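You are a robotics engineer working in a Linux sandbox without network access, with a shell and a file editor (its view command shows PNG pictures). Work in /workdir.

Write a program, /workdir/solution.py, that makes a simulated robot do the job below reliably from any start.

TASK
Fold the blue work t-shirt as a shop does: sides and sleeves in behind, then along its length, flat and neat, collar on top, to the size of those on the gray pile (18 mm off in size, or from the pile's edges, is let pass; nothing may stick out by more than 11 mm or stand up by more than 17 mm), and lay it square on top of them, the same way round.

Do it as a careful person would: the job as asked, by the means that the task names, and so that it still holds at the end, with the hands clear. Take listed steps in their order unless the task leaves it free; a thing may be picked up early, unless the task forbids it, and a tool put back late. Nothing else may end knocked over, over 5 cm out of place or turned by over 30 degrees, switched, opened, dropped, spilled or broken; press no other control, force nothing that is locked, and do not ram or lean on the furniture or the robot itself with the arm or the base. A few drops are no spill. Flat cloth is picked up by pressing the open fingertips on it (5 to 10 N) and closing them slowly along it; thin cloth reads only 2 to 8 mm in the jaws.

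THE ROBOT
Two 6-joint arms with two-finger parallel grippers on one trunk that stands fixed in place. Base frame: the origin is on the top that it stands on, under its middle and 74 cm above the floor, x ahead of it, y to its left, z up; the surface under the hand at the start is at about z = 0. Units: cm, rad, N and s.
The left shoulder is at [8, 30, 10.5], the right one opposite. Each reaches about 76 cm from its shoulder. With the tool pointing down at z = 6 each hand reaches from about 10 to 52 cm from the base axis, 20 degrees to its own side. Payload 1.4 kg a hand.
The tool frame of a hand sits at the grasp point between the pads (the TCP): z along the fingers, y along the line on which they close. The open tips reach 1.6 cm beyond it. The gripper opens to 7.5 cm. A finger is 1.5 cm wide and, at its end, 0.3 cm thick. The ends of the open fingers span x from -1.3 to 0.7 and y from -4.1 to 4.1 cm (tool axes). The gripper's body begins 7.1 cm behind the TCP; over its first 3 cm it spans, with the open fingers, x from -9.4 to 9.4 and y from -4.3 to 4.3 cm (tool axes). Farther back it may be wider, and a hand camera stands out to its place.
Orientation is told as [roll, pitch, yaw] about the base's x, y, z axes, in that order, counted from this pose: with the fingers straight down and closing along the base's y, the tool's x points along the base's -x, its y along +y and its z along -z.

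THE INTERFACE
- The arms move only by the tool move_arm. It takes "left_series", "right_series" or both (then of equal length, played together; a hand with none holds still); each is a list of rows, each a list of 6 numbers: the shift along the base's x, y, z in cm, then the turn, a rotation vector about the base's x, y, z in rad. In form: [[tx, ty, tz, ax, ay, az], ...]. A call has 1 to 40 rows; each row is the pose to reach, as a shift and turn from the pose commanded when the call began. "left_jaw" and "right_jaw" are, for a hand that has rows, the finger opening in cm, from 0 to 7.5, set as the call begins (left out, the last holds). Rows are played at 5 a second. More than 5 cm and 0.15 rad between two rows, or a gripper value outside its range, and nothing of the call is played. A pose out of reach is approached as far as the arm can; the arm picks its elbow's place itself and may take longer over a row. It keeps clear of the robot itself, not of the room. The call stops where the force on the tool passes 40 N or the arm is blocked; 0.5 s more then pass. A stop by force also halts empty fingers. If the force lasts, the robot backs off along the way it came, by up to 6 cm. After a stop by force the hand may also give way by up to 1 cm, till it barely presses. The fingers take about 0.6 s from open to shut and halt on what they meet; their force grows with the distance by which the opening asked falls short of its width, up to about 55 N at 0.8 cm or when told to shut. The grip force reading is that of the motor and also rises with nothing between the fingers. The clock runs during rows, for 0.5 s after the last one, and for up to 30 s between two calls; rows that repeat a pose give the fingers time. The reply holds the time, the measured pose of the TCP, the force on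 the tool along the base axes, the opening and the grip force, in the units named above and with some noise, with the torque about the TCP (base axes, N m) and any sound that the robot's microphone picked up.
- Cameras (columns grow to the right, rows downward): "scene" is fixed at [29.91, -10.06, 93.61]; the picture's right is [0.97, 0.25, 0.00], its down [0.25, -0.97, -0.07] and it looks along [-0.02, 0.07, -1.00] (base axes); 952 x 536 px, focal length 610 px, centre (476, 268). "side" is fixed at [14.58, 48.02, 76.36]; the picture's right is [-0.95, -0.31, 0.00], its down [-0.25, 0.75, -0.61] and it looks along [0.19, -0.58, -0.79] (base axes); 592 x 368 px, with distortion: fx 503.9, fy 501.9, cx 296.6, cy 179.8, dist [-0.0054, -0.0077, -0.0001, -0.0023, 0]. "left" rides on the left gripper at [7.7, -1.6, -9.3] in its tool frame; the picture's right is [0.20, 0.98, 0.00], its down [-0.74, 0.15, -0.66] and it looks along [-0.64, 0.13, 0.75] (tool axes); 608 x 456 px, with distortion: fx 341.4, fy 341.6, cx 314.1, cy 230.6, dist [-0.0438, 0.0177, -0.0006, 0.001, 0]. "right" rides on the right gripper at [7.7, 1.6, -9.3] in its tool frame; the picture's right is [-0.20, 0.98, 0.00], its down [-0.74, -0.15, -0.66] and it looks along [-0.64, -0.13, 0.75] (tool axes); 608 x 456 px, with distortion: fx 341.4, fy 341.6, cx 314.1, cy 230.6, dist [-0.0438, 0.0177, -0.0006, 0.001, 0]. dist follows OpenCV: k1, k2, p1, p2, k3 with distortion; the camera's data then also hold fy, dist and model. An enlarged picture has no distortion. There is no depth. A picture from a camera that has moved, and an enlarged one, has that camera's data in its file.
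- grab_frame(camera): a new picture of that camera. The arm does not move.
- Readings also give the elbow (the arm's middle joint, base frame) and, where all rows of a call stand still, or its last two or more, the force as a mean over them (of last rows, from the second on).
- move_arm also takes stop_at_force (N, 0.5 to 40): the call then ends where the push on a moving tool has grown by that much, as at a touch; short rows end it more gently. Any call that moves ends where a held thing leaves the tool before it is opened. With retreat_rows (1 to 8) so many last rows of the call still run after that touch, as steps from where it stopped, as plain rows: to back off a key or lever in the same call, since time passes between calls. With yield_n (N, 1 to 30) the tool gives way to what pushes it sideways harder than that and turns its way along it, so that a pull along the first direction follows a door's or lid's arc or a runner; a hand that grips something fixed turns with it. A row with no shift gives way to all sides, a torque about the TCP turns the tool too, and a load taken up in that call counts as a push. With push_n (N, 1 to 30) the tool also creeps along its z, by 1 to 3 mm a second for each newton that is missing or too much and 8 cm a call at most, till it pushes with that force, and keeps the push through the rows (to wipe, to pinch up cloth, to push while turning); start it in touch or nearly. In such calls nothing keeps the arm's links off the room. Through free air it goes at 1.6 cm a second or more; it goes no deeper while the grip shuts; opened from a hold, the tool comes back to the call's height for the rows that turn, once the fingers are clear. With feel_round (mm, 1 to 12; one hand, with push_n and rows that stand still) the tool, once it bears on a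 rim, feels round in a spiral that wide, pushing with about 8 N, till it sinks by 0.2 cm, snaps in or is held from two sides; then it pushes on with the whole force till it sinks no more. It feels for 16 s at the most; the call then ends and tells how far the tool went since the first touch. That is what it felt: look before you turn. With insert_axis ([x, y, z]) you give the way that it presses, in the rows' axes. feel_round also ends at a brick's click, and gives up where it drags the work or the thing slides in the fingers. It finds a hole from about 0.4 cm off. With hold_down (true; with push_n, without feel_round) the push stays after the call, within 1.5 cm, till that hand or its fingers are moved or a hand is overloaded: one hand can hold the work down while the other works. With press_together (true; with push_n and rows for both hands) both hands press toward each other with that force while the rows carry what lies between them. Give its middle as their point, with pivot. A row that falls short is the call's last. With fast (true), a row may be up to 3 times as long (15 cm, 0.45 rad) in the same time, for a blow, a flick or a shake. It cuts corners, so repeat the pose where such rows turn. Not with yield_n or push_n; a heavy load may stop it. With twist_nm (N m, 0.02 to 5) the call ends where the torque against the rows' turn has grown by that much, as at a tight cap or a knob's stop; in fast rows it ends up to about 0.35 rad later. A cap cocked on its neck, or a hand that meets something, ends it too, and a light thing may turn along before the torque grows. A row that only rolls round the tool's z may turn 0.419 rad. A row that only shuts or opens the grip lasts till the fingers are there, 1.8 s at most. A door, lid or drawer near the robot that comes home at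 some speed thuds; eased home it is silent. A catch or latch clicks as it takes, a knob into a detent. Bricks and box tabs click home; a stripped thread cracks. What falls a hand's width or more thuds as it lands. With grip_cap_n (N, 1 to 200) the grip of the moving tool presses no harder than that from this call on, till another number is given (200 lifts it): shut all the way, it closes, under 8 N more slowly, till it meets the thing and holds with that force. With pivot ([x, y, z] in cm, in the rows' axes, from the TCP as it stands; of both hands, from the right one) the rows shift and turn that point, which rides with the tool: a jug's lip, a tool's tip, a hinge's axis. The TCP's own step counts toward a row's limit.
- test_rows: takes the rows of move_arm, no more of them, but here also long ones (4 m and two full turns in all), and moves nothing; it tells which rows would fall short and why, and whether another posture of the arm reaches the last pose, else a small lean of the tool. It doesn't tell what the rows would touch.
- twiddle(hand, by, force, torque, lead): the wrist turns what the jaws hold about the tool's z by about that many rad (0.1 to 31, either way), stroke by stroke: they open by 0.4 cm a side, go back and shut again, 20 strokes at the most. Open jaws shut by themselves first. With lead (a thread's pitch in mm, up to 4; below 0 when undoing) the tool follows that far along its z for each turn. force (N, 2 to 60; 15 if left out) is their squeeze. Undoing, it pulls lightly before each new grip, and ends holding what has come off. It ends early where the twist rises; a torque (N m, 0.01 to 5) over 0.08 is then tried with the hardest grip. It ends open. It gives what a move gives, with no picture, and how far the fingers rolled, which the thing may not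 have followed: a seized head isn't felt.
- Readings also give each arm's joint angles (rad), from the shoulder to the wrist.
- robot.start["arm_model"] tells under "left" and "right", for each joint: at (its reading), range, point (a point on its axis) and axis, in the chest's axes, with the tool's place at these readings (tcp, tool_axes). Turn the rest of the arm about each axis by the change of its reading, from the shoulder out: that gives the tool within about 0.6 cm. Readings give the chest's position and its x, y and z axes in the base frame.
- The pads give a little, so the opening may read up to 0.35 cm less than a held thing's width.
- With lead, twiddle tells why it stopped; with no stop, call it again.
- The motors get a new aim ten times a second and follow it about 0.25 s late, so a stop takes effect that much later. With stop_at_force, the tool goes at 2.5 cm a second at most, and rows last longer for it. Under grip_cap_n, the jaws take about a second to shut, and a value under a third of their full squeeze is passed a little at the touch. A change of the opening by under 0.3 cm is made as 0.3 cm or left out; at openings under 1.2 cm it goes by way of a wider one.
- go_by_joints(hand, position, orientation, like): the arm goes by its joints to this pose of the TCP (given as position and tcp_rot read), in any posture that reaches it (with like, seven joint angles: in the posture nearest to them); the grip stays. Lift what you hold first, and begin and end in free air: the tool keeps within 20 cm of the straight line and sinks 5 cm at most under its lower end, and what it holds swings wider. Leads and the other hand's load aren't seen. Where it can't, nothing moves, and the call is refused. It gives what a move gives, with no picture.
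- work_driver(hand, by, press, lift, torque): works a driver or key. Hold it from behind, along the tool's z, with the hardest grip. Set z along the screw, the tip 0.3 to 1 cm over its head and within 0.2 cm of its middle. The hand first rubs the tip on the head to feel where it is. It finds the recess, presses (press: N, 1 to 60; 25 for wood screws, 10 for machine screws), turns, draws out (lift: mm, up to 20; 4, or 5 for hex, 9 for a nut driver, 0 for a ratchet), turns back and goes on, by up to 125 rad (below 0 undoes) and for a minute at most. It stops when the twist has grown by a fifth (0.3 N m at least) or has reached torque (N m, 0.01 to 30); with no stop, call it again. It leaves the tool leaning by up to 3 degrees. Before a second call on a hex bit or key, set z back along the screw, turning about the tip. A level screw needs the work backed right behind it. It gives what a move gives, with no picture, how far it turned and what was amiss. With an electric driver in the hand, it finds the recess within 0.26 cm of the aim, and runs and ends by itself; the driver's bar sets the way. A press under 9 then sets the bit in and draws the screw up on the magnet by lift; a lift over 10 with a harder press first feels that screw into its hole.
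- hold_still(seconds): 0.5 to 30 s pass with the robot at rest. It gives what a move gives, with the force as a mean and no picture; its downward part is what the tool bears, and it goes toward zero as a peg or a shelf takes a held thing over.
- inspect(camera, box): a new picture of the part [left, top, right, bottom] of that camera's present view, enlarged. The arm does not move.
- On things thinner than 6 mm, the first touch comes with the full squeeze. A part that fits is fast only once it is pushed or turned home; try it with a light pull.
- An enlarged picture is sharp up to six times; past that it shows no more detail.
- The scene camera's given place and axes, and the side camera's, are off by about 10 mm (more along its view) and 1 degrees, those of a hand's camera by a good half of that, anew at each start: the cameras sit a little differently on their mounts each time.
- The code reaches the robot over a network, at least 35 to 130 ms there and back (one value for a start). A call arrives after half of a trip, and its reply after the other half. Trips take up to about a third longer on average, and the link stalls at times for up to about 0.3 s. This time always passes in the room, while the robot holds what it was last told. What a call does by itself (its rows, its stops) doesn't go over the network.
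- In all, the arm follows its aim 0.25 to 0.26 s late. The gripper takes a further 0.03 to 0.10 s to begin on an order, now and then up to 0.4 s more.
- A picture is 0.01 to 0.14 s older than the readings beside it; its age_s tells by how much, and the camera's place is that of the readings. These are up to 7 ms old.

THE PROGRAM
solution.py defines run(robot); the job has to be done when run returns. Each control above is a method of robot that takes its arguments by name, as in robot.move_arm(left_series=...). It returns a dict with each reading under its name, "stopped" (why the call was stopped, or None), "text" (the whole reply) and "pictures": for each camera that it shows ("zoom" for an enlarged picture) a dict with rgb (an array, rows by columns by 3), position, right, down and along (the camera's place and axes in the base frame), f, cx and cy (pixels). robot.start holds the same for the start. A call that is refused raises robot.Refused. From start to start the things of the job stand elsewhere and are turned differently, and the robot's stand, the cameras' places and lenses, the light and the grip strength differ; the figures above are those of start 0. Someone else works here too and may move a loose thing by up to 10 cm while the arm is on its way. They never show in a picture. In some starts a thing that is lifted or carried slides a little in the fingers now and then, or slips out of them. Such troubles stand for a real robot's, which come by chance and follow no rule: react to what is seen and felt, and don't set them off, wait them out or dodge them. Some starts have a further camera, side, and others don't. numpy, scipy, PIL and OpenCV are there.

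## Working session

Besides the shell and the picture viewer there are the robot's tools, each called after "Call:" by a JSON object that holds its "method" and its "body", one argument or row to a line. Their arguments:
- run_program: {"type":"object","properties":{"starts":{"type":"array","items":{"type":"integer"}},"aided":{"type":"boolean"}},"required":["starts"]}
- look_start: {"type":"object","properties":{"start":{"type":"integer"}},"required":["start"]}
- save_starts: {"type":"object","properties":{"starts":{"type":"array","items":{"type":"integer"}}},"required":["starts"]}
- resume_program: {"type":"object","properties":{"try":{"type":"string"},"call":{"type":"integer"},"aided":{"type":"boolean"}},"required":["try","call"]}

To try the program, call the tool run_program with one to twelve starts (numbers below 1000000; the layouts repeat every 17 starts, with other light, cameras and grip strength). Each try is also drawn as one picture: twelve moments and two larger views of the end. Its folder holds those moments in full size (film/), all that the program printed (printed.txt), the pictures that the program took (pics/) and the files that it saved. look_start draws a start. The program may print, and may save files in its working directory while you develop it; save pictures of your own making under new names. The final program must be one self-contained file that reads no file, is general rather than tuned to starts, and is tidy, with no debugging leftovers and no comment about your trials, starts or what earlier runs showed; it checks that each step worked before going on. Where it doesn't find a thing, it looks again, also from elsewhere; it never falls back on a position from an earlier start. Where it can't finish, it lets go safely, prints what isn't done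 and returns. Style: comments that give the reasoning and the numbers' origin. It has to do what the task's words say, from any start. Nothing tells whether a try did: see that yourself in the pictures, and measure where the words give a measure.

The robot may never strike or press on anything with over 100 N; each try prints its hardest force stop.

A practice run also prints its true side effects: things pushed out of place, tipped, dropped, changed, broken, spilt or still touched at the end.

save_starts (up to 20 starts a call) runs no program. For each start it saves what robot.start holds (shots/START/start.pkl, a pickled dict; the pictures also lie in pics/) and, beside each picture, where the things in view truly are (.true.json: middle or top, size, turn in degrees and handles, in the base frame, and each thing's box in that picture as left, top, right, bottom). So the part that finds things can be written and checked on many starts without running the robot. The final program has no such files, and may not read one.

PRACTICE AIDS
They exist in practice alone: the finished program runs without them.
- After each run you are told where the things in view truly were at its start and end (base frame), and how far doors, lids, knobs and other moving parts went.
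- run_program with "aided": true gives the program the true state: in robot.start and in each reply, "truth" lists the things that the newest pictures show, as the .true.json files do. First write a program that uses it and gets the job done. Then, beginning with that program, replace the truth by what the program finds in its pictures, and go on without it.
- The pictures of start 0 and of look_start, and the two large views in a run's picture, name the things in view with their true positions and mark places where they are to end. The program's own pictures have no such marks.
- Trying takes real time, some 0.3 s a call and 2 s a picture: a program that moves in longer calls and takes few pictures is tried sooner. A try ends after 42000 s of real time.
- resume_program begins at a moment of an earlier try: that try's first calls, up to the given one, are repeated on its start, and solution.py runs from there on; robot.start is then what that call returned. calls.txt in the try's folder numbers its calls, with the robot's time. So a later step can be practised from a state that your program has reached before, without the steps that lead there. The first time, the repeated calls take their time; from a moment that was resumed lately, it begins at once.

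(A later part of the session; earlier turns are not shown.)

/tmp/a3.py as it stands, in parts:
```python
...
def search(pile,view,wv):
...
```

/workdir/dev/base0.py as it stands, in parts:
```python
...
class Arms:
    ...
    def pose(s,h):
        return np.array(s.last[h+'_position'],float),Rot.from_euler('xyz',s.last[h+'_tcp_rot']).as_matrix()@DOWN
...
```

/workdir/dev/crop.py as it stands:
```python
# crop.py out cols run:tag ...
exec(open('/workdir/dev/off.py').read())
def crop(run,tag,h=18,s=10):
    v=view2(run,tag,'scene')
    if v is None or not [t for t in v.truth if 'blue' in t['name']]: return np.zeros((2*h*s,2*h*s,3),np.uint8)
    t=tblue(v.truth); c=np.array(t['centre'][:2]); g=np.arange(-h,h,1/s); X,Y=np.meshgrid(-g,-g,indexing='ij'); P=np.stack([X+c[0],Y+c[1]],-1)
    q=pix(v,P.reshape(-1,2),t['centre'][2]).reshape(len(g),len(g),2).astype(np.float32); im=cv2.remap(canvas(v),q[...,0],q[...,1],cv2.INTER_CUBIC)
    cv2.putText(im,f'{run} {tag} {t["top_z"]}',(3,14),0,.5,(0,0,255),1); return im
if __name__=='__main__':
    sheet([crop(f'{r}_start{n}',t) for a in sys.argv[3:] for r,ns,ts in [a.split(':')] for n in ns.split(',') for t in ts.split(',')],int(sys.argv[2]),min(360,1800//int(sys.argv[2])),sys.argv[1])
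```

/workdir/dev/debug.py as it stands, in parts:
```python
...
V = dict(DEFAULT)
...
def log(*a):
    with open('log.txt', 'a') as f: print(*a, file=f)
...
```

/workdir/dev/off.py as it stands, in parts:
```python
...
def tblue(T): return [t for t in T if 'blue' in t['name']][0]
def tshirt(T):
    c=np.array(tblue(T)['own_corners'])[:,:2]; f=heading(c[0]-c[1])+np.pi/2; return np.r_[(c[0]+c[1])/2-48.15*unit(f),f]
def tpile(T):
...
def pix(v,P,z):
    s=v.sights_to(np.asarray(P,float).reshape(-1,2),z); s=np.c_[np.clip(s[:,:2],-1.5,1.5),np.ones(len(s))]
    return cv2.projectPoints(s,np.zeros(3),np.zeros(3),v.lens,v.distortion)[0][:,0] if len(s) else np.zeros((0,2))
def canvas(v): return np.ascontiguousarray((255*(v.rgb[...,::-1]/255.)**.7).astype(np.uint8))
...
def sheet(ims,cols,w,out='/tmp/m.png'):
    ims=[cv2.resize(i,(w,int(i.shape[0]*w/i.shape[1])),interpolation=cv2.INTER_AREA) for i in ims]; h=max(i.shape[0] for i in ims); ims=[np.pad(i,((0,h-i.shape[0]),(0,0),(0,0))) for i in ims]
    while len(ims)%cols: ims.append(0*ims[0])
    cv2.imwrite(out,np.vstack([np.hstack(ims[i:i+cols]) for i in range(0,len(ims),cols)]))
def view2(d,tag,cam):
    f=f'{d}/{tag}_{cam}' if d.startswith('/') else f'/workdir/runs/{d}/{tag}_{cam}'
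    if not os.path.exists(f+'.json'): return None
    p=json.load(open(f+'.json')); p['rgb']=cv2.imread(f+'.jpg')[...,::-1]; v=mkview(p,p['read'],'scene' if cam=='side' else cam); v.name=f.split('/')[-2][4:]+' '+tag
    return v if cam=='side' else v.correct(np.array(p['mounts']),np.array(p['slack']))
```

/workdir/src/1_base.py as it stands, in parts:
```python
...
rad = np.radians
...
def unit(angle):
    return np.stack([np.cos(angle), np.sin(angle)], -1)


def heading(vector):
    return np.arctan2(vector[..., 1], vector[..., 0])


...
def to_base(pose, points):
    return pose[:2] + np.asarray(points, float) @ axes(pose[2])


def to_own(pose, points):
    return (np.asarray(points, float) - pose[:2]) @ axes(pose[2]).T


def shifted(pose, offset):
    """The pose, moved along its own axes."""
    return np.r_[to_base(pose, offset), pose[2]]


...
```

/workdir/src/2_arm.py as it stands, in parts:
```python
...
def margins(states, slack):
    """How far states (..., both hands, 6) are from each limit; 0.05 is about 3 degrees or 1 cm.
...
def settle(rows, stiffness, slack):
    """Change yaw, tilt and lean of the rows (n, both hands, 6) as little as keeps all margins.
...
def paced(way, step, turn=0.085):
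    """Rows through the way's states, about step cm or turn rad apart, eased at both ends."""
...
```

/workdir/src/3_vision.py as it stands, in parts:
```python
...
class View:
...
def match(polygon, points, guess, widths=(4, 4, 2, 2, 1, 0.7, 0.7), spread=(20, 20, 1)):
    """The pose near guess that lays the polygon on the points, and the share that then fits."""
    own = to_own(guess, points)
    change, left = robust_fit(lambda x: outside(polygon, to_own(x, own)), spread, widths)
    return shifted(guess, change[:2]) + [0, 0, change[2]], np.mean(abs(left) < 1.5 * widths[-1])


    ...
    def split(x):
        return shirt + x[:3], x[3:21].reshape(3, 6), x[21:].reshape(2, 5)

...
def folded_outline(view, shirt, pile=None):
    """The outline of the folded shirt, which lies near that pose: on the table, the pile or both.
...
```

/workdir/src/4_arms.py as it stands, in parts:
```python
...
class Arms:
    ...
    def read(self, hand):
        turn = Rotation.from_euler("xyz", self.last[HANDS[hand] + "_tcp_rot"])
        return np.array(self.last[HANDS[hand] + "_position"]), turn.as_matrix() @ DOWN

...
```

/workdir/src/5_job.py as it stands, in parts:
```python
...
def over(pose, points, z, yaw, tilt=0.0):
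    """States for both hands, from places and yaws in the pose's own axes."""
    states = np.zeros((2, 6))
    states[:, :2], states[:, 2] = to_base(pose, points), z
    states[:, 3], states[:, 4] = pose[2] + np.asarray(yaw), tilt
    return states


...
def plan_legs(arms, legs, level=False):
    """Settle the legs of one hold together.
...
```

View /tmp/c1.png

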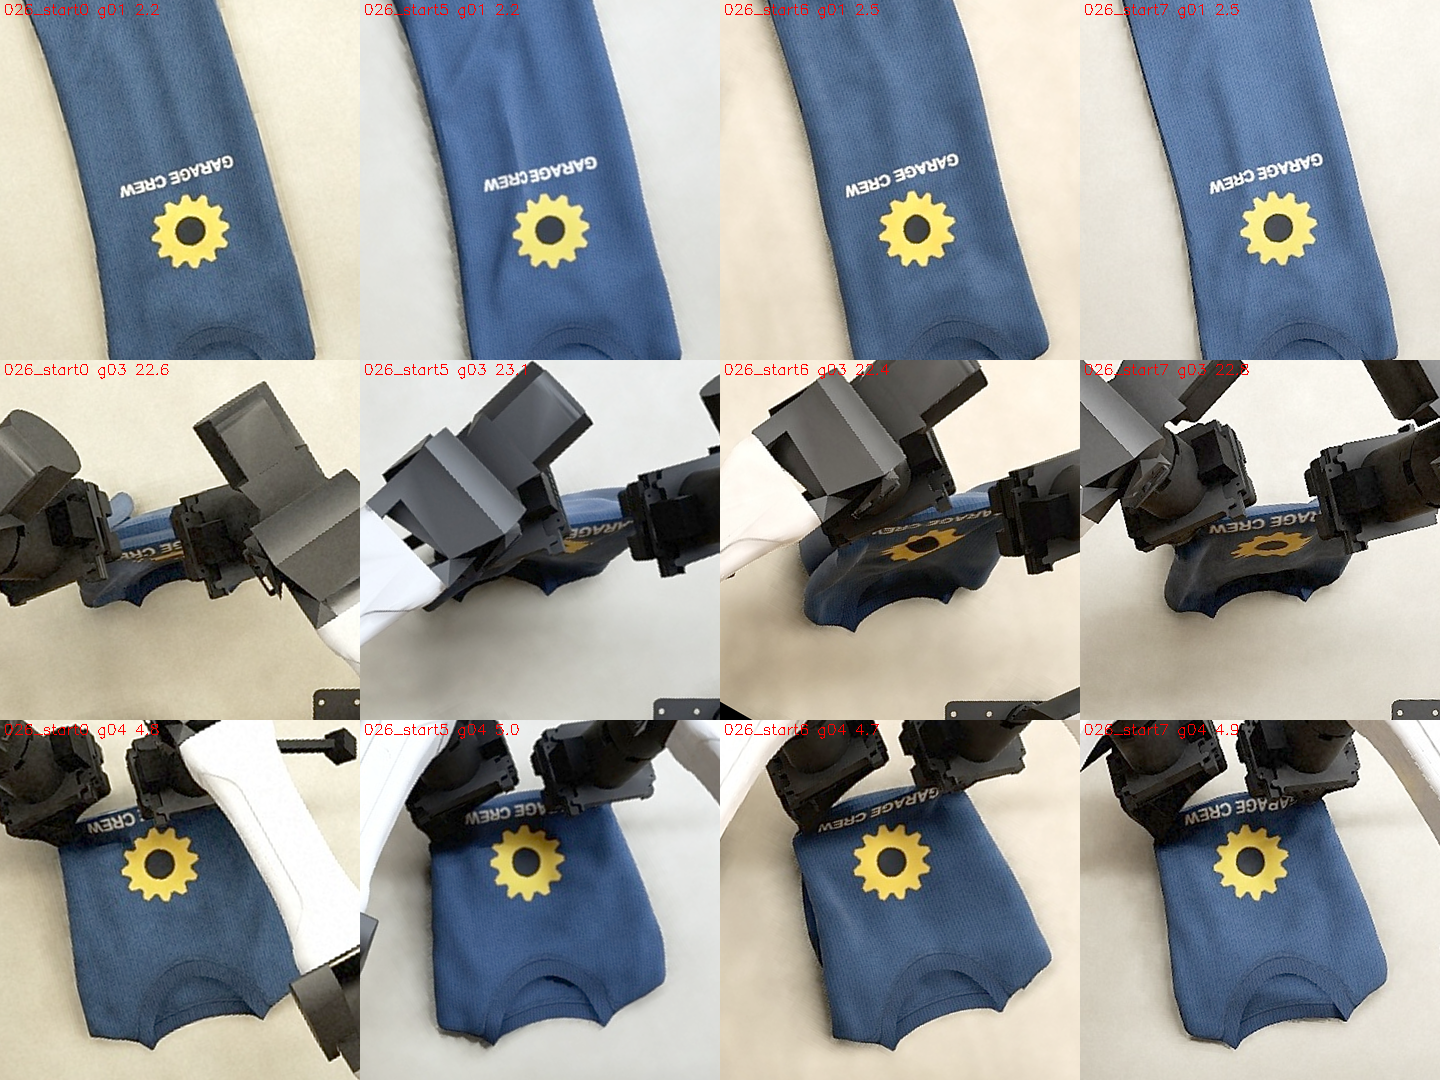

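```bash
cd /workdir; python3 - <<'E'
import re,glob
for r in ('026','027'):
  for run in sorted(glob.glob(f'runs/{r}_start*'),key=lambda r:int(r.split('start')[1])):
    L=open(run+'/log.txt').read().split('\n'); V=eval(L[0]); out=[]
    for i,l in enumerate(L):
        if re.match(r'\[\d+\] d ',l) and 'left' in L[i+1]:
            m=re.search(r'left \[(.*?)\] \[(.*?)\] err \[(.*?)\].* w (.*)',L[i+1]); p=[float(x) for x in m[1].split()]; w=float(m[4])
            if 'pinch' in l: out.append('z%.1f w%.2f'%(p[2],w)+(' [%s] err[%s]'%(m[2],m[3]) if w<2 else ''))
            elif w<2: out.append('%.2f'%w)
    print(run[5:],V['gx'],' '.join(out)[:200])
E
for n in 6 28 10 0; do echo == $n; grep -A1 "f travel<push\|f carry<push" runs/027_start$n/log.txt | cut -c1-150; grep "^cal" runs/027_start$n/log.txt; done; timeout 100 python3 dev/crop.py /tmp/c1.png 5 027:26,6,33,18:d03,d04,d05,d06,e01
```

```text
026_start0 1.7 z0.6 w6.19 z0.5 w6.19 z0.5 w0.44 [-62.  -0.   0.] err[-0.08  0.    0.68] 0.44 0.44 0.44 0.44 0.44
026_start1 1.7 z0.5 w6.06 z0.3 w6.06 z0.3 w0.44 [-49.  -0.   0.] err[-0.03 -0.12  0.7 ] 0.44 0.44 0.44 0.44 0.44
026_start3 1.7 z0.8 w5.98 z0.6 w5.98 z0.8 w0.62 [-56.  -0.   1.] err[-0.22 -0.24  1.16] 0.60 0.60 0.60 0.60 0.60
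026_start4 1.7 z0.6 w5.95 z0.4 w5.95 z0.4 w0.57 [-60.   0.   0.] err[-0.07 -0.    0.58] 0.57 0.57 0.57 0.57 0.57
026_start5 2.2 
026_start6 1.7 z0.9 w6.02 z0.7 w6.02 z0.7 w0.44 [-45.  -1.   1.] err[-0.25 -0.39  0.99] 0.42 0.42 0.42 0.42 0.42
026_start7 1.7 z0.6 w6.10 z0.4 w6.10 z0.4 w0.58 [-51.   0.   0.] err[ 0.01 -0.05  0.65] 0.55 0.55 0.55 0.55 0.55
026_start8 2.2 z0.6 w5.96 z0.4 w5.96 z0.4 w0.73 [-47.  -0.   0.] err[-0.19 -0.04  0.74] 0.73 0.73 0.73 0.73 0.73
026_start9 1.7 z0.7 w5.96 z0.4 w5.96 z0.4 w0.44 [-47.  -1.   0.] err[-0.13 -0.2   0.7 ] 0.44 0.44 0.44 0.44 0.44
026_start10 1.7 z0.8 w6.03 z0.6 w6.03 z0.6 w0.51 [-45.  -1.   0.] err[-0.21 -0.32  0.94] 0.48 0.48 0.48 0.48 0.48
026_start14 1.7 z0.6 w5.95 z0.4 w5.95 z0.3 w0.47 [-62.  -0.   0.] err[-0.11  0.06  0.61] 0.47 0.47 0.47 0.47 0.47
026_start15 2.5 z0.5 w6.99 z0.3 w6.99 z0.3 w0.68 [-59.  -0.   0.] err[-0.2  -0.07  0.69] 0.65 0.65 0.65 0.65 0.65
027_start0 1.9 0.00 z0.6 w6.03 z0.5 w6.03 z0.4 w0.57 [-56.  -0.   0.] err[-0.13 -0.07  0.62] 0.57 0.57 0.57 0.57
027_start3 1.9 0.00 z0.8 w6.02 z0.7 w6.02 z0.6 w0.60 [-62.  -0.   0.] err[-0.14 -0.06  0.88] 0.60 0.60 0.60 0.60
027_start5 1.9 0.00 z0.8 w6.00 z0.7 w6.00 z0.7 w0.57 [-50.  -0.   0.] err[-0.21 -0.05  0.83] 0.57 0.57 0.57 0.57
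027_start6 1.9 0.00 z0.8 w6.04 z0.7 w6.04 z0.7 w0.48 [-52.  -1.   0.] err[-0.03 -0.15  1.06] 0.48 0.48 0.48 0.48
027_start10 1.9 0.00 z0.7 w5.98 z0.5 w5.98 z0.6 w0.55 [-53.  -0.   0.] err[-0.27  0.04  0.67] 0.55 0.55 0.55 0.55
027_start18 1.9 0.00 z0.7 w6.01 z0.4 w6.01 z0.4 w0.46 [-47.  -0.   0.] err[0.02 0.06 0.67] 0.46 0.46 0.46 0.46
027_start21 1.9 0.00 z0.5 w5.97 z0.3 w5.97 z0.3 w0.55 [-60.   0.   0.] err[-0.11  0.02  0.79] 0.55 0.55 0.55 0.55
027_start26 1.9 0.00 z0.8 w6.02 z0.7 w6.02 z0.7 w0.78 [-50.  -0.   0.] err[-0.04 -0.12  0.73] 0.77 0.76 0.76 0.76
027_start28 1.9 0.00 z0.8 w6.04 z0.7 w6.04 z0.6 w0.54 [-57.   0.  -0.] err[-0.03  0.07  0.77] 0.53 0.53 0.53 0.53
027_start29 1.9 0.00 z0.5 w5.99 z0.3 w6.02 z0.3 w0.51 [-49.  -0.   0.] err[-0.11 -0.12  0.61] 0.51 0.51 0.51 0.51
027_start30 1.9 0.00 z0.6 w6.00 z0.3 w6.00 z0.3 w0.48 [-58.   0.  -0.] err[-0.17  0.15  0.69] 0.48 0.48 0.48 0.48
027_start33 1.9 0.00 z0.7 w6.01 z0.5 w6.01 z0.5 w0.52 [-43.  -0.   0.] err[-0.06 -0.02  0.64] 0.51 0.51 0.51 0.51
== 6
[121] f travel<push_pile<put_back n=18 t=191.6 real=3751 
     left [48.49 -4.78  5.66] [-49.   0.  19.] err [ 0.18 -0.3   0.66] F [-7.2, 5.2, -1.6] w 7.46
--
[122] f carry<push_pile<put_back n=24 t=196.9 real=3943 
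     left [26.36 12.08  5.89] [-115.   -0.  -14.] err [ 0.19  0.21 -0.11] F [-0.5, -0.4, -0.9] w 7.46
cal 0.8419243986254296 [ 0.    4.45 -1.18  1.48  0.09  2.33] [-0.06  0.19  0.12 -0.15]
== 28
[121] f travel<push_pile<put_back n=17 t=187.1 real=3724 
     left [54.48 12.08  5.66] [-55.   5.   9.] err [ 3.37 -1.5   0.66] F [-10.1, 4.0, -4.3] w 7.5
--
[122] f carry<push_pile<put_back n=17 t=191.1 real=3847 
     left [38.65 24.08  5.74] [-93.  -0. -14.] err [-0.01  0.22 -0.26] F [0.7, 1.4, -1.0] w 7.5
cal 0.9464692482915718 [-0.06  4.92  1.29  0.51 -2.36 -0.71] [-0.03  0.31 -0.01 -0.23]
== 10
[130] f travel<push_pile<put_back n=17 t=202.7 real=3858 
     left [45.61 11.81  5.02] [-56.   0.  -2.] err [-0.24  0.21  0.02] F [-3.1, 0.7, -0.8] w 7.5
--
[131] f carry<push_pile<put_back n=23 t=207.9 real=4048 
     left [25.49 29.13  5.71] [-118.   -0.  -14.] err [-0.07 -0.04 -0.29] F [-1.2, 3.0, -1.5] w 7.5
cal 0.9399744572158365 [ 1.11  2.11 -4.09 -2.17  2.45  1.73] [ 0.03  0.35 -0.04 -0.33]
== 0
[121] f travel<push_pile<put_back n=17 t=193.4 real=3918 
     left [49.53 14.68  5.15] [-54.   0.   3.] err [-0.15  0.12  0.15] F [-6.0, 2.4, -1.4] w 7.47
--
[122] f carry<push_pile<put_back n=19 t=197.8 real=4080 
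     left [34.16 26.73  5.56] [-103.   -1.  -13.] err [-0.29  0.01 -0.44] F [0.5, -0.2, -0.3] w 7.47
cal 0.9243604004449388 [0.35 1.4  1.6  0.46 1.37 1.5 ] [-0.12  0.1   0.09 -0.08]
```

View /tmp/c1.png

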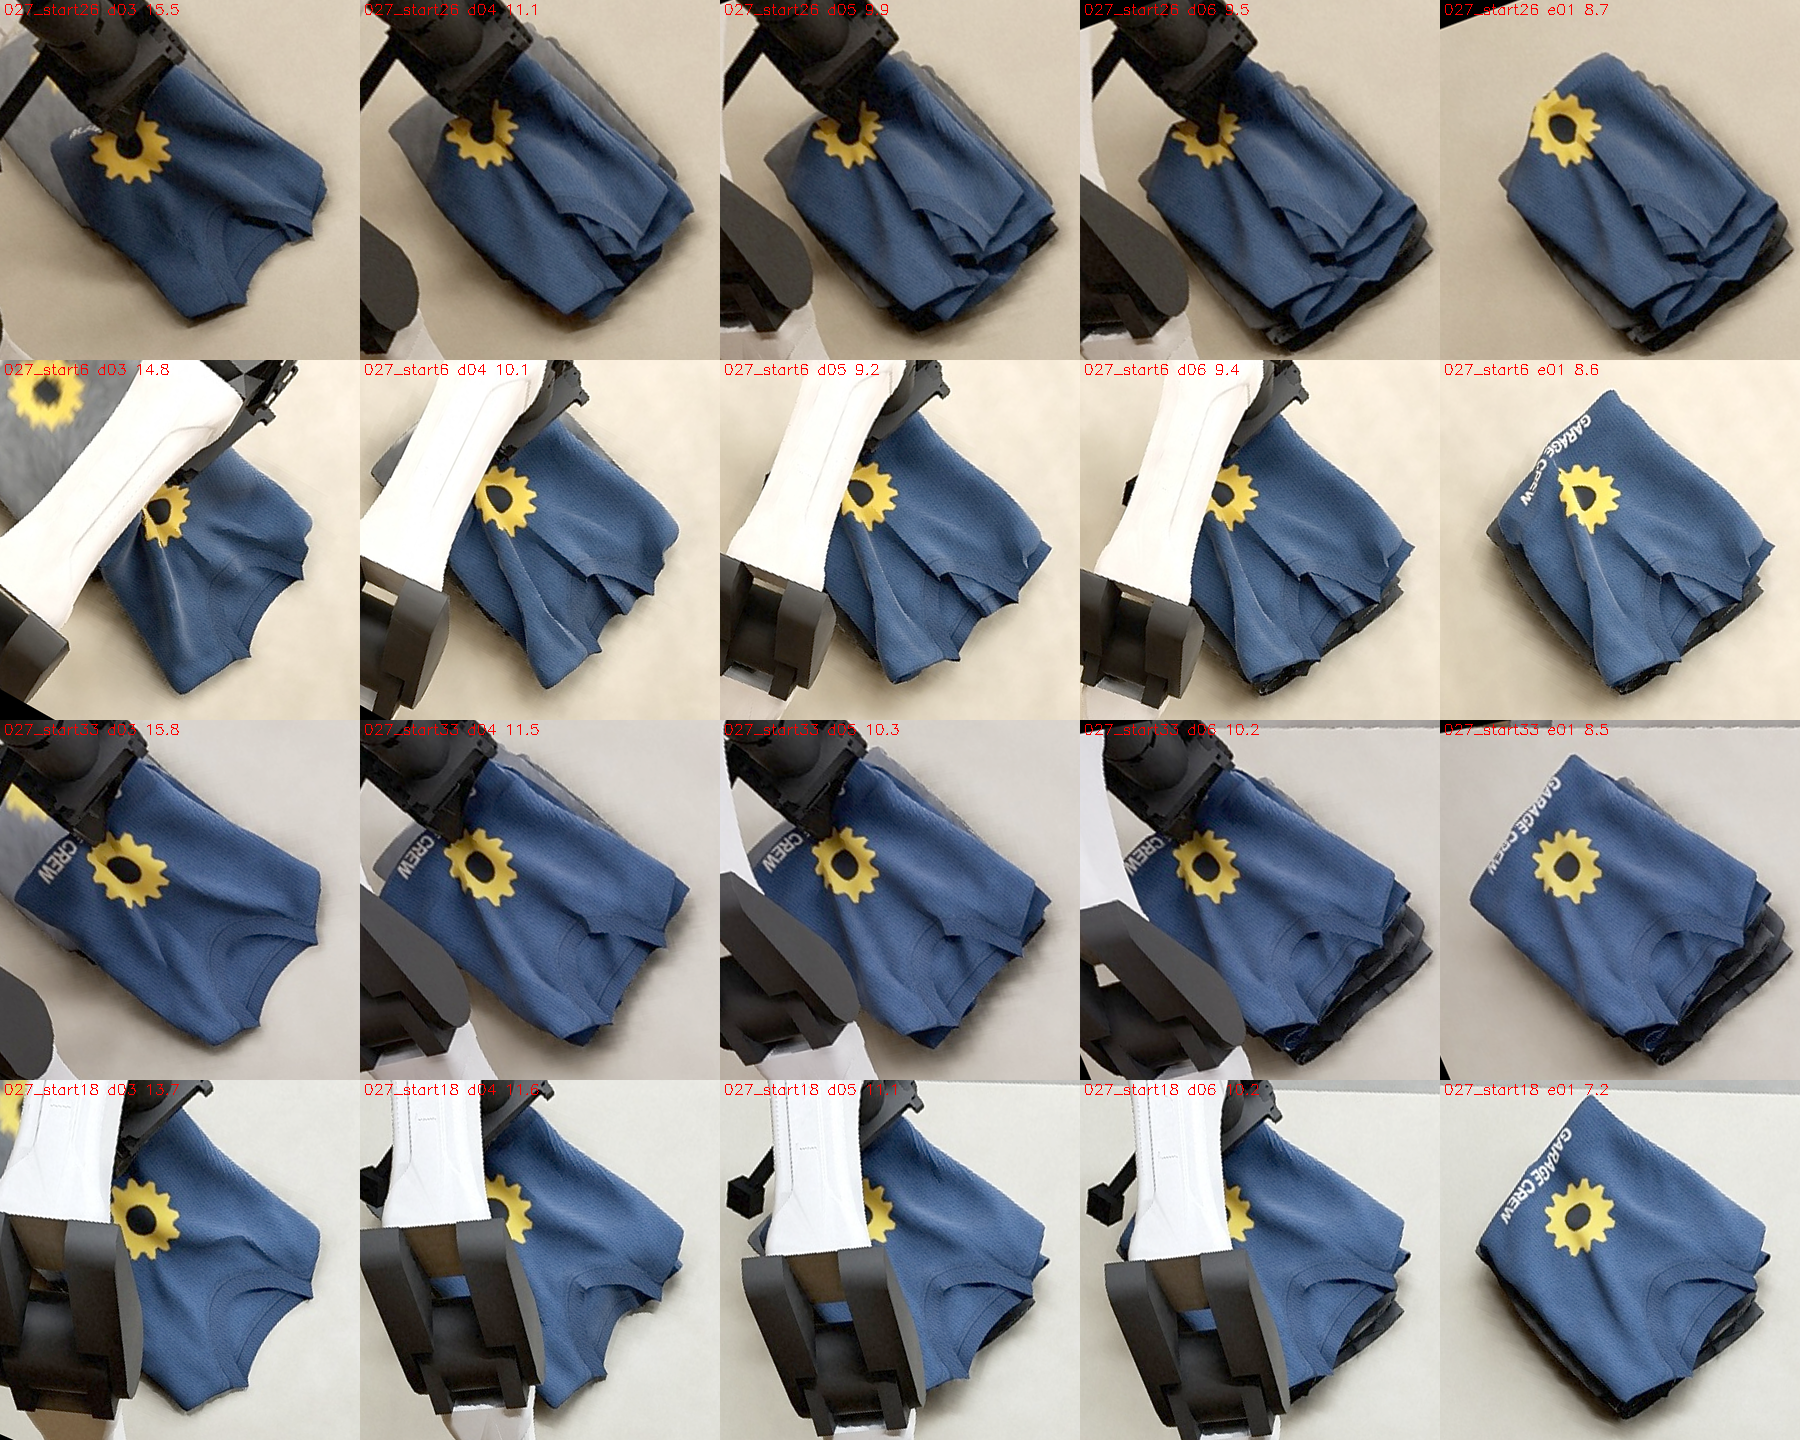

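```bash
cd /workdir; cat > /tmp/g1.py <<'E'
import glob,sys
exec(''.join(open(f).read() for f in sorted(glob.glob('/workdir/src/*.py'))))
np.set_printoptions(suppress=True,precision=0,linewidth=250,sign=' ')
class A: slack=np.zeros((2,5))
def rows(pose,path,w=7.2): return [over(pose,[[on,w],[on,-w]],z,rad([-90,90]),rad([t,-t]))+[0,0,0,0,0,rad(l)] for on,z,t,l in path]
def show(r,pose):
    d=np.degrees(r[:,3:]-[[pose[2]-np.pi/2,0,0],[pose[2]+np.pi/2,0,0]]); d[1,1]*=-1
    return ' '.join('%3.0f'%x for x in d[0])+' /'+' '.join('%3.0f'%x for x in d[1])
if __name__=='__main__':
  if sys.argv[1]=='P':
    for x in (30,34,38):
      for y in (8,12,16):
        for h in (0,12,25):
            P=np.array([x,y,rad(h)]); way=rows(P,[[-12,27,-10,22],[-9,24,-15,22],[-1,15.5,-20,14],[6,9,-25,14],[10,6.3,-25,14]])
            r=settle(paced(way,4,.2),[3,.3,.6],A.slack); m=margins(r,A.slack)
            print(x,y,'%2d'%h,'m %.2f'%m.min(),'hang',show(r[0],P),'| mid',show(r[len(r)//2],P),'| end',show(r[-1],P))
  else:
    for x in (12,15):
      for y in (-6,-10,-14,-18):
        for h in (-10,0,12,25):
            S=np.r_[[x,y]+23.3*unit(rad(h)),rad(h)]; way=rows(S,[[0,.5,0,14],[-2,6,0,14],[-7,12.5,0,14],[-13,18,-7,22],[-16,23,-15,22]])
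            r,=plan_legs(A,[paced(way,4,.2)]); m=margins(r,A.slack)
            print(x,'%3d %3d'%(y,h),S[:2],'m %.2f'%m.min(),'pinch',show(r[0],S),'| mid',show(r[len(r)//2],S),'| top',show(r[-1],S))
E
(timeout 300 python3 /tmp/g1.py P > /tmp/o1 & timeout 300 python3 /tmp/g1.py S > /tmp/o2; wait); cat /tmp/o1 /tmp/o2
```

```text
30 8  0 m 0.06 hang   1  17  30 / -1   1  30 | mid   0  -8  20 / -0 -11  20 | end   0 -16  19 / -1 -12  20
30 8 12 m 0.06 hang   1   6  32 / -1   9  28 | mid   0 -14  20 / -0  -4  19 | end   0 -21  19 / -1  -4  19
30 8 25 m 0.06 hang   1  -7  30 / -1  15  27 | mid   0 -19  19 / -0   2  18 | end   0 -24  18 / -1   3  19
30 12  0 m 0.05 hang   0  28  27 / -1   1  31 | mid   0  -5  17 / -1 -10  22 | end   0 -14  17 / -1 -10  22
30 12 12 m 0.05 hang   1  15  33 / -1   8  29 | mid   0 -11  20 / -0  -2  20 | end   0 -20  19 / -1   1  20
30 12 25 m 0.06 hang   1  -1  34 / -1  14  27 | mid   0 -17  21 / -0   4  19 | end   0 -23  19 / -0   9  19
30 16  0 m 0.03 hang  -4  36  25 / -1  -1  33 | mid   1  -1  11 / -1 -11  26 | end   0 -13  13 / -1  -6  26
30 16 12 m 0.04 hang  -2  25  33 / -0   8  30 | mid   1  -5  15 / -0   0  22 | end   0 -17  15 / -1   6  23
30 16 25 m 0.05 hang  -1  11  36 / -0  14  28 | mid   0 -11  18 / -0   7  20 | end   0 -20  18 / -0  15  21
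34 8  0 m 0.06 hang   1  16  29 / -1   5  29 | mid   0  -6  19 / -0  -6  20 | end   0 -11  19 / -1  -6  20
34 8 12 m 0.06 hang   1   8  30 / -1  11  28 | mid   0 -12  19 / -0   0  19 | end   0 -17  19 / -0   3  20
34 8 25 m 0.06 hang   1  -4  30 / -1  17  26 | mid   0 -19  19 / -0   5  19 | end   0 -24  19 / -1  10  19
34 12  0 m 0.06 hang   2  25  23 / -0   5  31 | mid   0  -3  16 / -0  -5  22 | end   0 -10  16 / -1  -1  23
34 12 12 m 0.06 hang   1  14  30 / -0  11  29 | mid   0  -9  19 / -0   3  20 | end   0 -16  18 / -0   8  21
34 12 25 m 0.06 hang   1   2  32 / -1  16  27 | mid   0 -16  20 / -0   8  19 | end   0 -23  19 / -0  15  20
34 16  0 m 0.05 hang   1  36  14 / -0   5  33 | mid   0  -0  10 / -1  -4  25 | end   0  -9  12 / -1   2  26
34 16 12 m 0.05 hang   1  27  25 / -0  12  30 | mid   0  -5  15 / -0   6  22 | end   0 -14  15 / -0  13  23
34 16 25 m 0.06 hang   1  12  32 / -0  17  27 | mid   0 -12  20 / -0  12  20 | end   0 -20  19 / -0  21  20
38 8  0 m 0.07 hang   1  16  28 / -1   8  29 | mid   1  -3  19 / -0  -2  21 | end   1  -6  19 / -1   2  21
38 8 12 m 0.07 hang   1   8  30 / -1  13  27 | mid   0  -9  20 / -0   4  19 | end   1 -12  19 / -0  10  20
38 8 25 m 0.06 hang   1  -2  30 / -1  19  26 | mid   0 -16  20 / -0   9  18 | end   0 -21  19 / -0  17  19
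38 12  0 m 0.07 hang   1  21  26 / -0   8  31 | mid   1  -2  17 / -0   1  22 | end   1  -6  17 / -1   7  23
38 12 12 m 0.07 hang   1  13  29 / -0  14  28 | mid   0  -7  19 / -0   7  20 | end   1 -11  19 / -0  15  21
38 12 25 m 0.06 hang   1   3  31 / -1  19  26 | mid   0 -14  20 / -0  12  19 | end   0 -19  19 / -0  22  19
38 16  0 m 0.05 hang   4  27  15 / -0  10  33 | mid   0   0  12 / -0   5  25 | end   0  -5  13 / -0  11  26
38 16 12 m 0.06 hang   2  20  25 / -0  15  30 | mid   0  -4  17 / -0  12  22 | end   0 -10  17 / -0  20  23
38 16 25 m 0.07 hang   1   9  31 / -0  20  27 | mid   0 -11  20 / -0  17  19 | end   0 -17  19 / -0  27  20
12  -6 -10 [ 35. -10.] m 0.06 pinch   0   0  19 /  0  -0  19 | mid   0   1  22 / -0   1  22 | top   1  -6  29 / -1  -2  29
12  -6   0 [35. -6.] m 0.06 pinch   0   0  19 /  0  -0  19 | mid   0   2  21 / -0   1  22 | top   0 -10  27 / -1   1  29
12  -6  12 [35. -1.] m 0.06 pinch  -0   0  18 / -0  -0  19 | mid  -0   2  20 / -0   2  21 | top   0 -14  25 / -1   5  28
12  -6  25 [ 33.   4.] m 0.06 pinch  -0   0  18 / -0   0  19 | mid  -0  -0  20 / -0   5  21 | top  -0 -14  25 / -2   9  27
12 -10 -10 [ 35. -14.] m 0.05 pinch  -0   0  19 / -0   0  18 | mid   0   2  22 / -0   3  20 | top   1  -6  29 / -1  11  26
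12 -10   0 [ 35. -10.] m 0.06 pinch  -0   0  18 / -0   0  19 | mid   0   1  21 / -0   4  21 | top   0 -11  27 / -2  10  27
12 -10  12 [35. -5.] m 0.06 pinch  -0   0  18 / -0   0  19 | mid  -0   1  20 / -0   5  21 | top  -0 -14  25 / -2  12  27
12 -10  25 [33. -0.] m 0.06 pinch  -0   0  18 / -0   0  19 | mid  -0  -1  19 / -0   7  20 | top  -0 -15  25 / -2  14  25
12 -14 -10 [ 35. -18.] m 0.04 pinch  -0   0  21 / -0   0  16 | mid  -0   4  25 / -0   3  14 | top   1  -6  31 /  0  24  22
12 -14   0 [ 35. -14.] m 0.05 pinch  -0   0  20 / -0   0  17 | mid  -0   2  23 / -0   5  16 | top   0 -11  29 / -2  23  18
12 -14  12 [35. -9.] m 0.05 pinch  -0   0  19 / -0   0  17 | mid  -0   0  21 / -0   7  17 | top  -0 -14  26 / -3  20  18
12 -14  25 [33. -4.] m 0.05 pinch  -0  -0  19 / -0   0  18 | mid   0  -2  20 / -0  10  18 | top  -0 -15  25 / -3  20  21
12 -18 -10 [ 35. -22.] m 0.04 pinch   0   0  24 / -0   0  13 | mid   0   0  28 / -1   8  10 | top   1  -7  34 /  7  38  23
12 -18   0 [ 35. -18.] m 0.04 pinch  -0   0  23 / -0   0  14 | mid   0   1  27 / -1   6  10 | top   0 -14  32 / -0  34  14
12 -18  12 [ 35. -13.] m 0.05 pinch  -0  -0  22 / -0   0  15 | mid   0  -0  25 / -1   8  11 | top   0 -16  30 / -3  31   8
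12 -18  25 [33. -8.] m 0.05 pinch  -0  -0  21 / -0   0  15 | mid  -0  -3  23 / -1  11  11 | top  -1 -20  28 / -5  25   7
15  -6 -10 [ 38. -10.] m 0.06 pinch  -0   0  19 / -0   0  19 | mid   0   2  21 / -0   2  21 | top   1  -3  29 / -1  -1  29
15  -6   0 [38. -6.] m 0.06 pinch  -0   0  18 / -0  -0  19 | mid   0   2  21 / -0   2  21 | top   1  -8  28 / -1   2  28
15  -6  12 [38. -1.] m 0.06 pinch  -0   0  18 / -0   0  19 | mid  -0   0  20 / -0   3  21 | top   0 -13  26 / -1   6  28
15  -6  25 [ 36.   4.] m 0.06 pinch  -0   0  18 / -0   0  19 | mid  -0  -1  19 / -0   6  20 | top  -0 -15  25 / -2  11  26
15 -10 -10 [ 38. -14.] m 0.06 pinch  -0   0  19 / -0   0  18 | mid   0   2  21 / -0   4  20 | top   1  -2  29 / -2   7  27
15 -10   0 [ 38. -10.] m 0.06 pinch  -0   0  19 / -0   0  18 | mid   0   1  21 / -0   5  21 | top   1  -8  28 / -2   9  27
15 -10  12 [38. -5.] m 0.06 pinch  -0   0  18 / -0   0  19 | mid  -0  -0  20 / -0   6  20 | top   0 -14  25 / -2  12  26
15 -10  25 [36. -0.] m 0.06 pinch  -0  -0  18 / -0   0  18 | mid  -0  -2  19 / -0   8  19 | top  -0 -15  25 / -2  15  25
15 -14 -10 [ 38. -18.] m 0.05 pinch  -0   0  21 / -0   0  16 | mid   0   2  24 / -0   7  15 | top   1  -3  32 / -2  22  17
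15 -14   0 [ 38. -14.] m 0.05 pinch  -0   0  20 / -0   0  17 | mid   0   1  23 / -0   8  16 | top   1  -9  30 / -3  18  17
15 -14  12 [38. -9.] m 0.05 pinch  -0  -0  19 / -0   0  18 | mid  -0  -1  21 / -0   9  18 | top   0 -14  26 / -3  17  21
15 -14  25 [36. -4.] m 0.06 pinch  -0  -0  19 / -0   0  18 | mid   0  -3  19 / -0  10  18 | top   0 -16  25 / -2  20  23
15 -18 -10 [ 38. -22.] m 0.04 pinch   2   0  29 / -0   0  11 | mid   0   3  29 / -1   8   8 | top   1  -4  35 / -0  35  11
15 -18   0 [ 38. -18.] m 0.04 pinch  -0  -0  22 / -0   0  14 | mid   0   0  26 / -1  10  10 | top   1 -10  32 / -4  30   6
15 -18  12 [ 38. -13.] m 0.04 pinch  -0  -0  21 / -0   0  15 | mid   0  -2  24 / -1  10  12 | top   0 -15  29 / -6  23   7
15 -18  25 [36. -8.] m 0.04 pinch  -0  -0  20 / -0   0  16 | mid  -0  -3  22 / -1  12  14 | top  -0 -16  27 / -6  21  11
```

```bash
cd /workdir; cat > /tmp/b1.py <<'E'
exec(open('/workdir/dev/off.py').read())
np.set_printoptions(precision=1,floatmode='fixed',sign=' ')
R=[];ims=[]
for r in sys.argv[1:]:
  for run in sorted(glob.glob(f'/workdir/runs/{r}_start*'),key=lambda r:int(r.split('start')[1])):
    L=open(run+'/log.txt').read(); part=L[L.index('\nstrip'):L.index('\npackage')]
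    H=[np.array(m.split(),float) for m in re.findall(r'(?:left|right) \[(.*?)\].* w [34]\.\d*\n',part)][:2]; tag=re.findall(r'TRUTH (g\d+)',part)[-1]
    pose=np.r_[(H[0]+H[1])[:2]/2,heading(H[0]-H[1])-np.pi/2]; v=view2(run,tag,'scene'); P=to_own(pose,folded_outline(v,shifted(pose,[-11,0])))
    t=tblue(v.truth); C=to_own(pose,np.array(t['corners'])[:,:2]); O=to_own(pose,np.array(t['own_corners'])[:2,:2]); c=to_own(pose,t['centre'][:2]); f=P[P[:,0]>-6]
    row=np.r_[P.min(0),P.max(0),(P.min(0)+P.max(0))/2,np.ptp(P,axis=0),(f[:,1].max()+f[:,1].min())/2,np.ptp(f[:,1]),c,C[:,0].max(),O[:,0].min(),np.linalg.norm(H[0]-H[1]),t['top_z']]; R.append(row)
    print('%12s'%run.split('/')[-1],row)
    g=np.arange(-15,15,.1); X,Y=np.meshgrid(-g-11,-g,indexing='ij'); q=pix(v,to_base(pose,np.stack([X,Y],-1)).reshape(-1,2),1.5).reshape(len(g),len(g),2).astype(np.float32); im=cv2.remap(canvas(v),q[...,0],q[...,1],cv2.INTER_CUBIC)
    cv2.rectangle(im,(43,28),(257,272),(0,0,255),1); cv2.putText(im,run.split('/')[-1],(3,14),0,.5,(0,0,255),1); ims.append(im)
print('             back right front left | mid x y | len wid | fold y, w | centre | corner x, hem x, span, top'); print(np.mean(R,0)); print(np.std(R,0).round(2).tolist()); sheet(ims,8,230)
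E
timeout 300 python3 /tmp/b1.py 024 026 027
```

```text
  024_start0 [-21.9  -9.2   0.4  11.2 -10.7   1.0  22.4  20.4   5.7   8.5  -8.7  -0.7   0.9 -20.5  15.2   4.8]
  024_start1 [-21.9 -11.0   2.2  12.1  -9.8   0.5  24.2  23.1   0.3  20.1  -8.4  -1.0   1.0 -20.6  15.0   4.9]
  024_start3 [-22.4 -11.7  -0.1  10.6 -11.2  -0.5  22.3  22.3  -0.4  19.8  -8.8  -0.7   0.8 -19.2  14.3   5.1]
  024_start4 [-22.3 -11.1  -1.2  10.9 -11.8  -0.1  21.0  22.0  -0.3  19.1  -8.5  -0.6   0.8 -20.6  15.0   5.0]
  024_start5 [-22.3 -11.6   2.5  11.0  -9.9  -0.3  24.8  22.6  -0.3  18.9  -8.4  -0.8   1.2 -19.2  15.2   4.9]
  024_start6 [-22.0 -10.7  -2.2  11.0 -12.1   0.1  19.7  21.7  -0.2  18.9  -8.2   0.2   0.7 -19.5  14.5   5.1]
  024_start7 [-22.7 -10.9   2.3  11.3 -10.2   0.2  25.0  22.1  -0.4  18.5  -9.0   0.0   0.9 -21.2  14.2   5.0]
  024_start8 [-22.0 -11.1   2.6  11.3  -9.7   0.1  24.7  22.4   4.5  10.6  -8.2   0.5   0.7 -19.3  15.1   5.3]
  024_start9 [-21.9  -7.2   0.4  11.7 -10.7   2.3  22.3  18.8   5.5   7.8  -8.9  -0.8   0.4 -20.6  15.3   5.1]
 024_start10 [-22.5  -8.6   1.9  11.5 -10.3   1.5  24.4  20.2   4.1  10.0  -9.0   0.4   0.8 -21.0  14.9   4.9]
 024_start14 [-21.6 -10.8  -0.0  10.5 -10.8  -0.2  21.6  21.3  -0.3  18.5  -8.6  -0.4   0.9 -20.9  15.3   5.2]
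 024_start15 [-22.1 -11.1   0.3  11.1 -10.9   0.0  22.4  22.3  -0.3  19.6  -8.0   0.4   1.7 -17.5  14.4   5.1]
  026_start0 [-22.0  -9.5   0.1  11.4 -10.9   1.0  22.1  20.9   5.4   8.8  -8.7  -1.1   1.0 -20.4  15.6   4.8]
  026_start1 [-22.4 -11.5   2.0  12.2 -10.2   0.3  24.3  23.7  -0.1  20.7  -8.7  -1.1   1.4 -21.9  15.0   5.0]
  026_start3 [-22.1 -10.5  -2.3  12.4 -12.2   1.0  19.8  23.0   0.3  20.5  -8.6   0.0   0.8 -19.1  14.5   5.2]
  026_start4 [-22.8 -11.8  -0.9  11.7 -11.8  -0.1  21.8  23.5  -0.1  20.3  -8.7  -0.4   1.3 -20.5  15.1   4.8]Traceback (most recent call last):
  File "/tmp/b1.py", line 6, in <module>
    L=open(run+'/log.txt').read(); part=L[L.index('\nstrip'):L.index('\npackage')]
                                                             ~~~~~~~^^^^^^^^^^^^^
ValueError: substring not found
```

View /tmp/m.png

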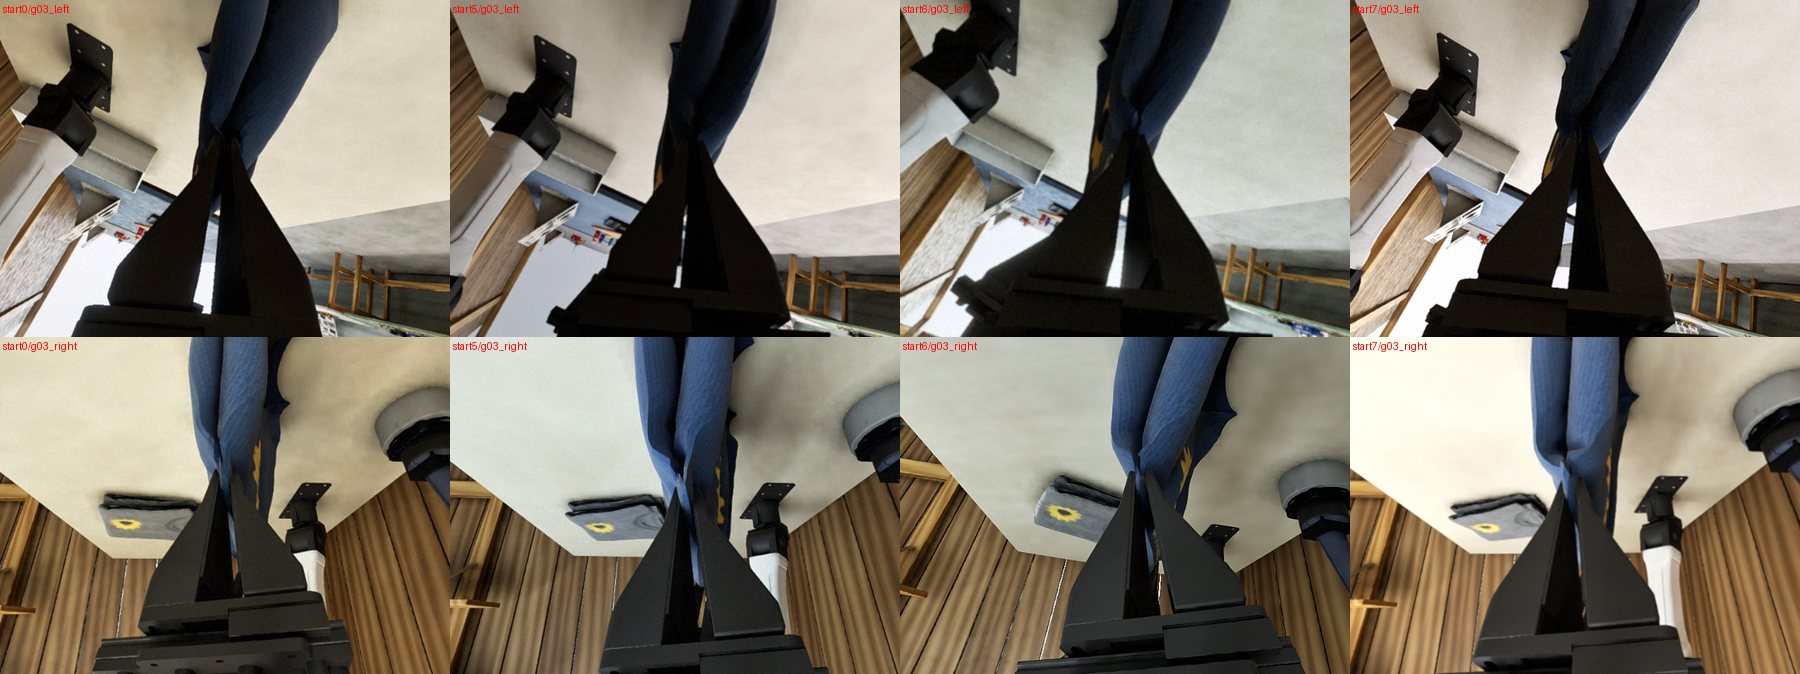

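```bash
cd /workdir; python3 - <<'E'
s=open('/tmp/b1.py').read()
s=s.replace("part=L[L.index('\\nstrip'):L.index('\\npackage')]","part=L[L.index('\\nstrip'):]")
s=s.replace("tag=re.findall(r'TRUTH (g\\d+)',part)[-1]","tag=re.findall(r'TRUTH (\\w+)',part[part.index('travel<observe'):])[0]")
open('/tmp/b1.py','w').write(s)
E
timeout 300 python3 /tmp/b1.py 024 026 027
```

```text
  024_start0 [-22.1 -10.3   2.8  11.2  -9.7   0.4  24.9  21.5   0.1  19.6  -8.7  -0.8   1.6 -20.5  15.2   3.7]
  024_start1 [-22.1 -11.0   2.9  12.1  -9.6   0.6  25.0  23.1   0.3  20.1  -8.4  -1.0   2.3 -20.6  15.0   4.1]
  024_start3 [-22.6 -11.7   2.4  10.6 -10.1  -0.6  25.0  22.3  -0.4  19.7  -8.9  -0.7   0.9 -19.2  14.3   4.1]
  024_start4 [-22.4 -11.1   2.3  11.0 -10.1  -0.1  24.7  22.1  -0.3  19.5  -8.5  -0.6   2.1 -20.7  15.0   4.2]
  024_start5 [-22.3 -11.5   3.5  11.0  -9.4  -0.3  25.8  22.5  -0.3  19.5  -8.4  -0.7   2.2 -19.2  15.2   4.5]
  024_start6 [-22.2 -10.8   2.8  11.0  -9.7   0.1  25.1  21.8  -0.2  19.1  -8.2   0.2   2.0 -19.7  14.5   4.1]
  024_start7 [-22.8 -10.9   2.8  11.2 -10.0   0.2  25.6  22.1  -0.3  19.0  -8.9  -0.0   2.4 -21.3  14.2   3.6]
  024_start8 [-22.1 -11.1   3.3  11.3  -9.4   0.1  25.3  22.4   0.0  19.8  -8.3   0.5   2.1 -19.4  15.1   4.4]
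  024_start9 [-22.0 -12.4   3.0  11.6  -9.5  -0.4  25.0  24.0  -0.7  20.1  -8.9  -0.8   1.3 -20.7  15.3   3.8]
 024_start10 [-22.7 -10.0   3.3  11.5  -9.7   0.8  26.0  21.5  -0.3  19.4  -9.0   0.4   2.6 -21.0  14.9   3.6]
 024_start14 [-21.7 -10.8   2.5  10.4  -9.6  -0.2  24.2  21.2  -0.4  18.8  -8.6  -0.4   2.2 -20.9  15.3   3.7]
 024_start15 [-22.4 -11.2   4.1  11.2  -9.1   0.0  26.4  22.4  -0.3  19.5  -7.9   0.4   2.5 -17.5  14.4   4.2]
  026_start0 [-21.8 -11.4   3.0  11.4  -9.4   0.0  24.8  22.8  -0.2  20.0  -8.7  -1.2   2.2 -20.5  15.6   3.8]
  026_start1 [-22.4 -11.5   2.7  12.2  -9.8   0.4  25.2  23.7  -0.0  20.7  -8.7  -1.1   1.6 -22.0  15.0   4.6]
  026_start3 [-22.3 -10.5   3.2  12.4  -9.6   1.0  25.5  22.9   0.3  20.7  -8.6   0.0   2.0 -19.1  14.5   4.1]
  026_start4 [-22.9 -11.8   2.2  11.6 -10.3  -0.1  25.1  23.4  -0.2  20.4  -8.7  -0.5   2.4 -20.5  15.1   3.9]
  026_start5 [-21.7 -11.6   3.6  12.0  -9.0   0.2  25.3  23.6  -0.5  20.5  -8.1  -0.8   2.4 -19.7  15.7   4.0]
  026_start6 [-22.8 -12.5   2.6  10.2 -10.1  -1.1  25.4  22.7  -0.6  19.6  -9.0   0.1   2.1 -20.4  14.4   3.7]
  026_start7 [-22.5 -11.0   2.7  10.4  -9.9  -0.3  25.2  21.3  -0.3  18.8  -8.7  -0.4   1.6 -20.5  14.5   3.9]
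  026_start8 [-22.1 -11.0   3.0  10.4  -9.6  -0.3  25.1  21.4  -0.7  19.2  -8.3  -0.2   1.6 -19.4  15.0   4.1]
  026_start9 [-22.1 -12.0   3.0  11.2  -9.6  -0.4  25.1  23.2  -0.3  19.7  -8.9  -0.8   1.7 -20.4  15.1   3.9]
 026_start10 [-22.7 -10.7   3.1  11.2  -9.8   0.3  25.8  21.8  -0.2  19.8  -9.1   0.1   2.0 -21.7  14.9   4.1]
 026_start14 [-22.3 -10.9   2.7  11.4  -9.8   0.2  25.0  22.3  -0.3  19.2  -8.6  -0.4   2.1 -20.8  15.5   3.8]
 026_start15 [-22.4 -11.4   3.2  11.7  -9.6   0.1  25.6  23.1  -0.4  19.5  -8.6   0.3   2.2 -19.5  14.6   3.9]
  027_start0 [-22.1 -10.6   2.7  11.2  -9.7   0.3  24.9  21.8  -0.1  19.4  -8.9  -0.8   2.7 -21.3  15.4   3.4]
  027_start3 [-21.5 -11.3   3.3  11.1  -9.1  -0.1  24.9  22.4   0.3  20.1  -8.1  -0.5   2.6 -18.1  14.6   3.9]
  027_start5 [-22.1 -10.4   3.5  10.8  -9.3   0.2  25.6  21.2  -0.3  19.1  -8.4  -0.5   2.0 -19.5  14.6   4.0]
  027_start6 [-22.5 -10.5   2.8  13.0  -9.9   1.3  25.3  23.5  -0.0  19.2  -8.5   0.9   1.8 -20.3  14.3   4.0]
 027_start10 [-22.7 -11.9   2.8  10.4 -10.0  -0.7  25.5  22.3  -0.7  19.1  -9.2  -0.3   1.9 -21.3  15.0   3.6]
 027_start18 [-22.4 -10.8   2.9  12.4  -9.7   0.8  25.2  23.1   0.2  20.7  -8.7   0.1   1.8 -20.0  15.0   3.7]
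 027_start21 [-22.2 -11.3   2.8  13.3  -9.7   1.0  25.0  24.6   0.0  21.1  -8.3   0.1   2.6 -18.9  15.3   4.4]
 027_start26 [-22.0 -11.3   3.0  11.1  -9.5  -0.1  24.9  22.4  -0.3  19.2  -8.8  -0.1   2.2 -21.0  14.9   3.4]
 027_start28 [-22.8 -11.5   2.3  12.3 -10.2   0.4  25.1  23.7  -0.5  20.8  -8.7   0.6   1.9 -19.4  15.4   3.9]
 027_start29 [-22.6 -11.4   2.4  13.2 -10.1   0.9  25.0  24.6   0.5  21.4  -9.0  -0.2   1.6 -19.5  15.9   4.5]
 027_start30 [-22.2 -11.4   3.1  11.3  -9.6  -0.1  25.3  22.7  -0.2  19.7  -8.6  -0.5   2.0 -19.7  15.1   4.0]
 027_start33 [-22.2 -11.3   3.1  11.1  -9.5  -0.1  25.3  22.3  -0.0  19.1  -8.6  -0.7   1.6 -20.8  14.5   3.6]
             back right front left | mid x y | len wid | fold y, w | centre | corner x, hem x, span, top
[-22.3 -11.2   2.9  11.4  -9.7   0.1  25.2  22.6  -0.2  19.8  -8.6  -0.3   2.0 -20.1  15.0   4.0]
[0.33, 0.55, 0.39, 0.77, 0.3, 0.5, 0.4, 0.89, 0.29, 0.65, 0.29, 0.51, 0.39, 0.97, 0.43, 0.29]
```

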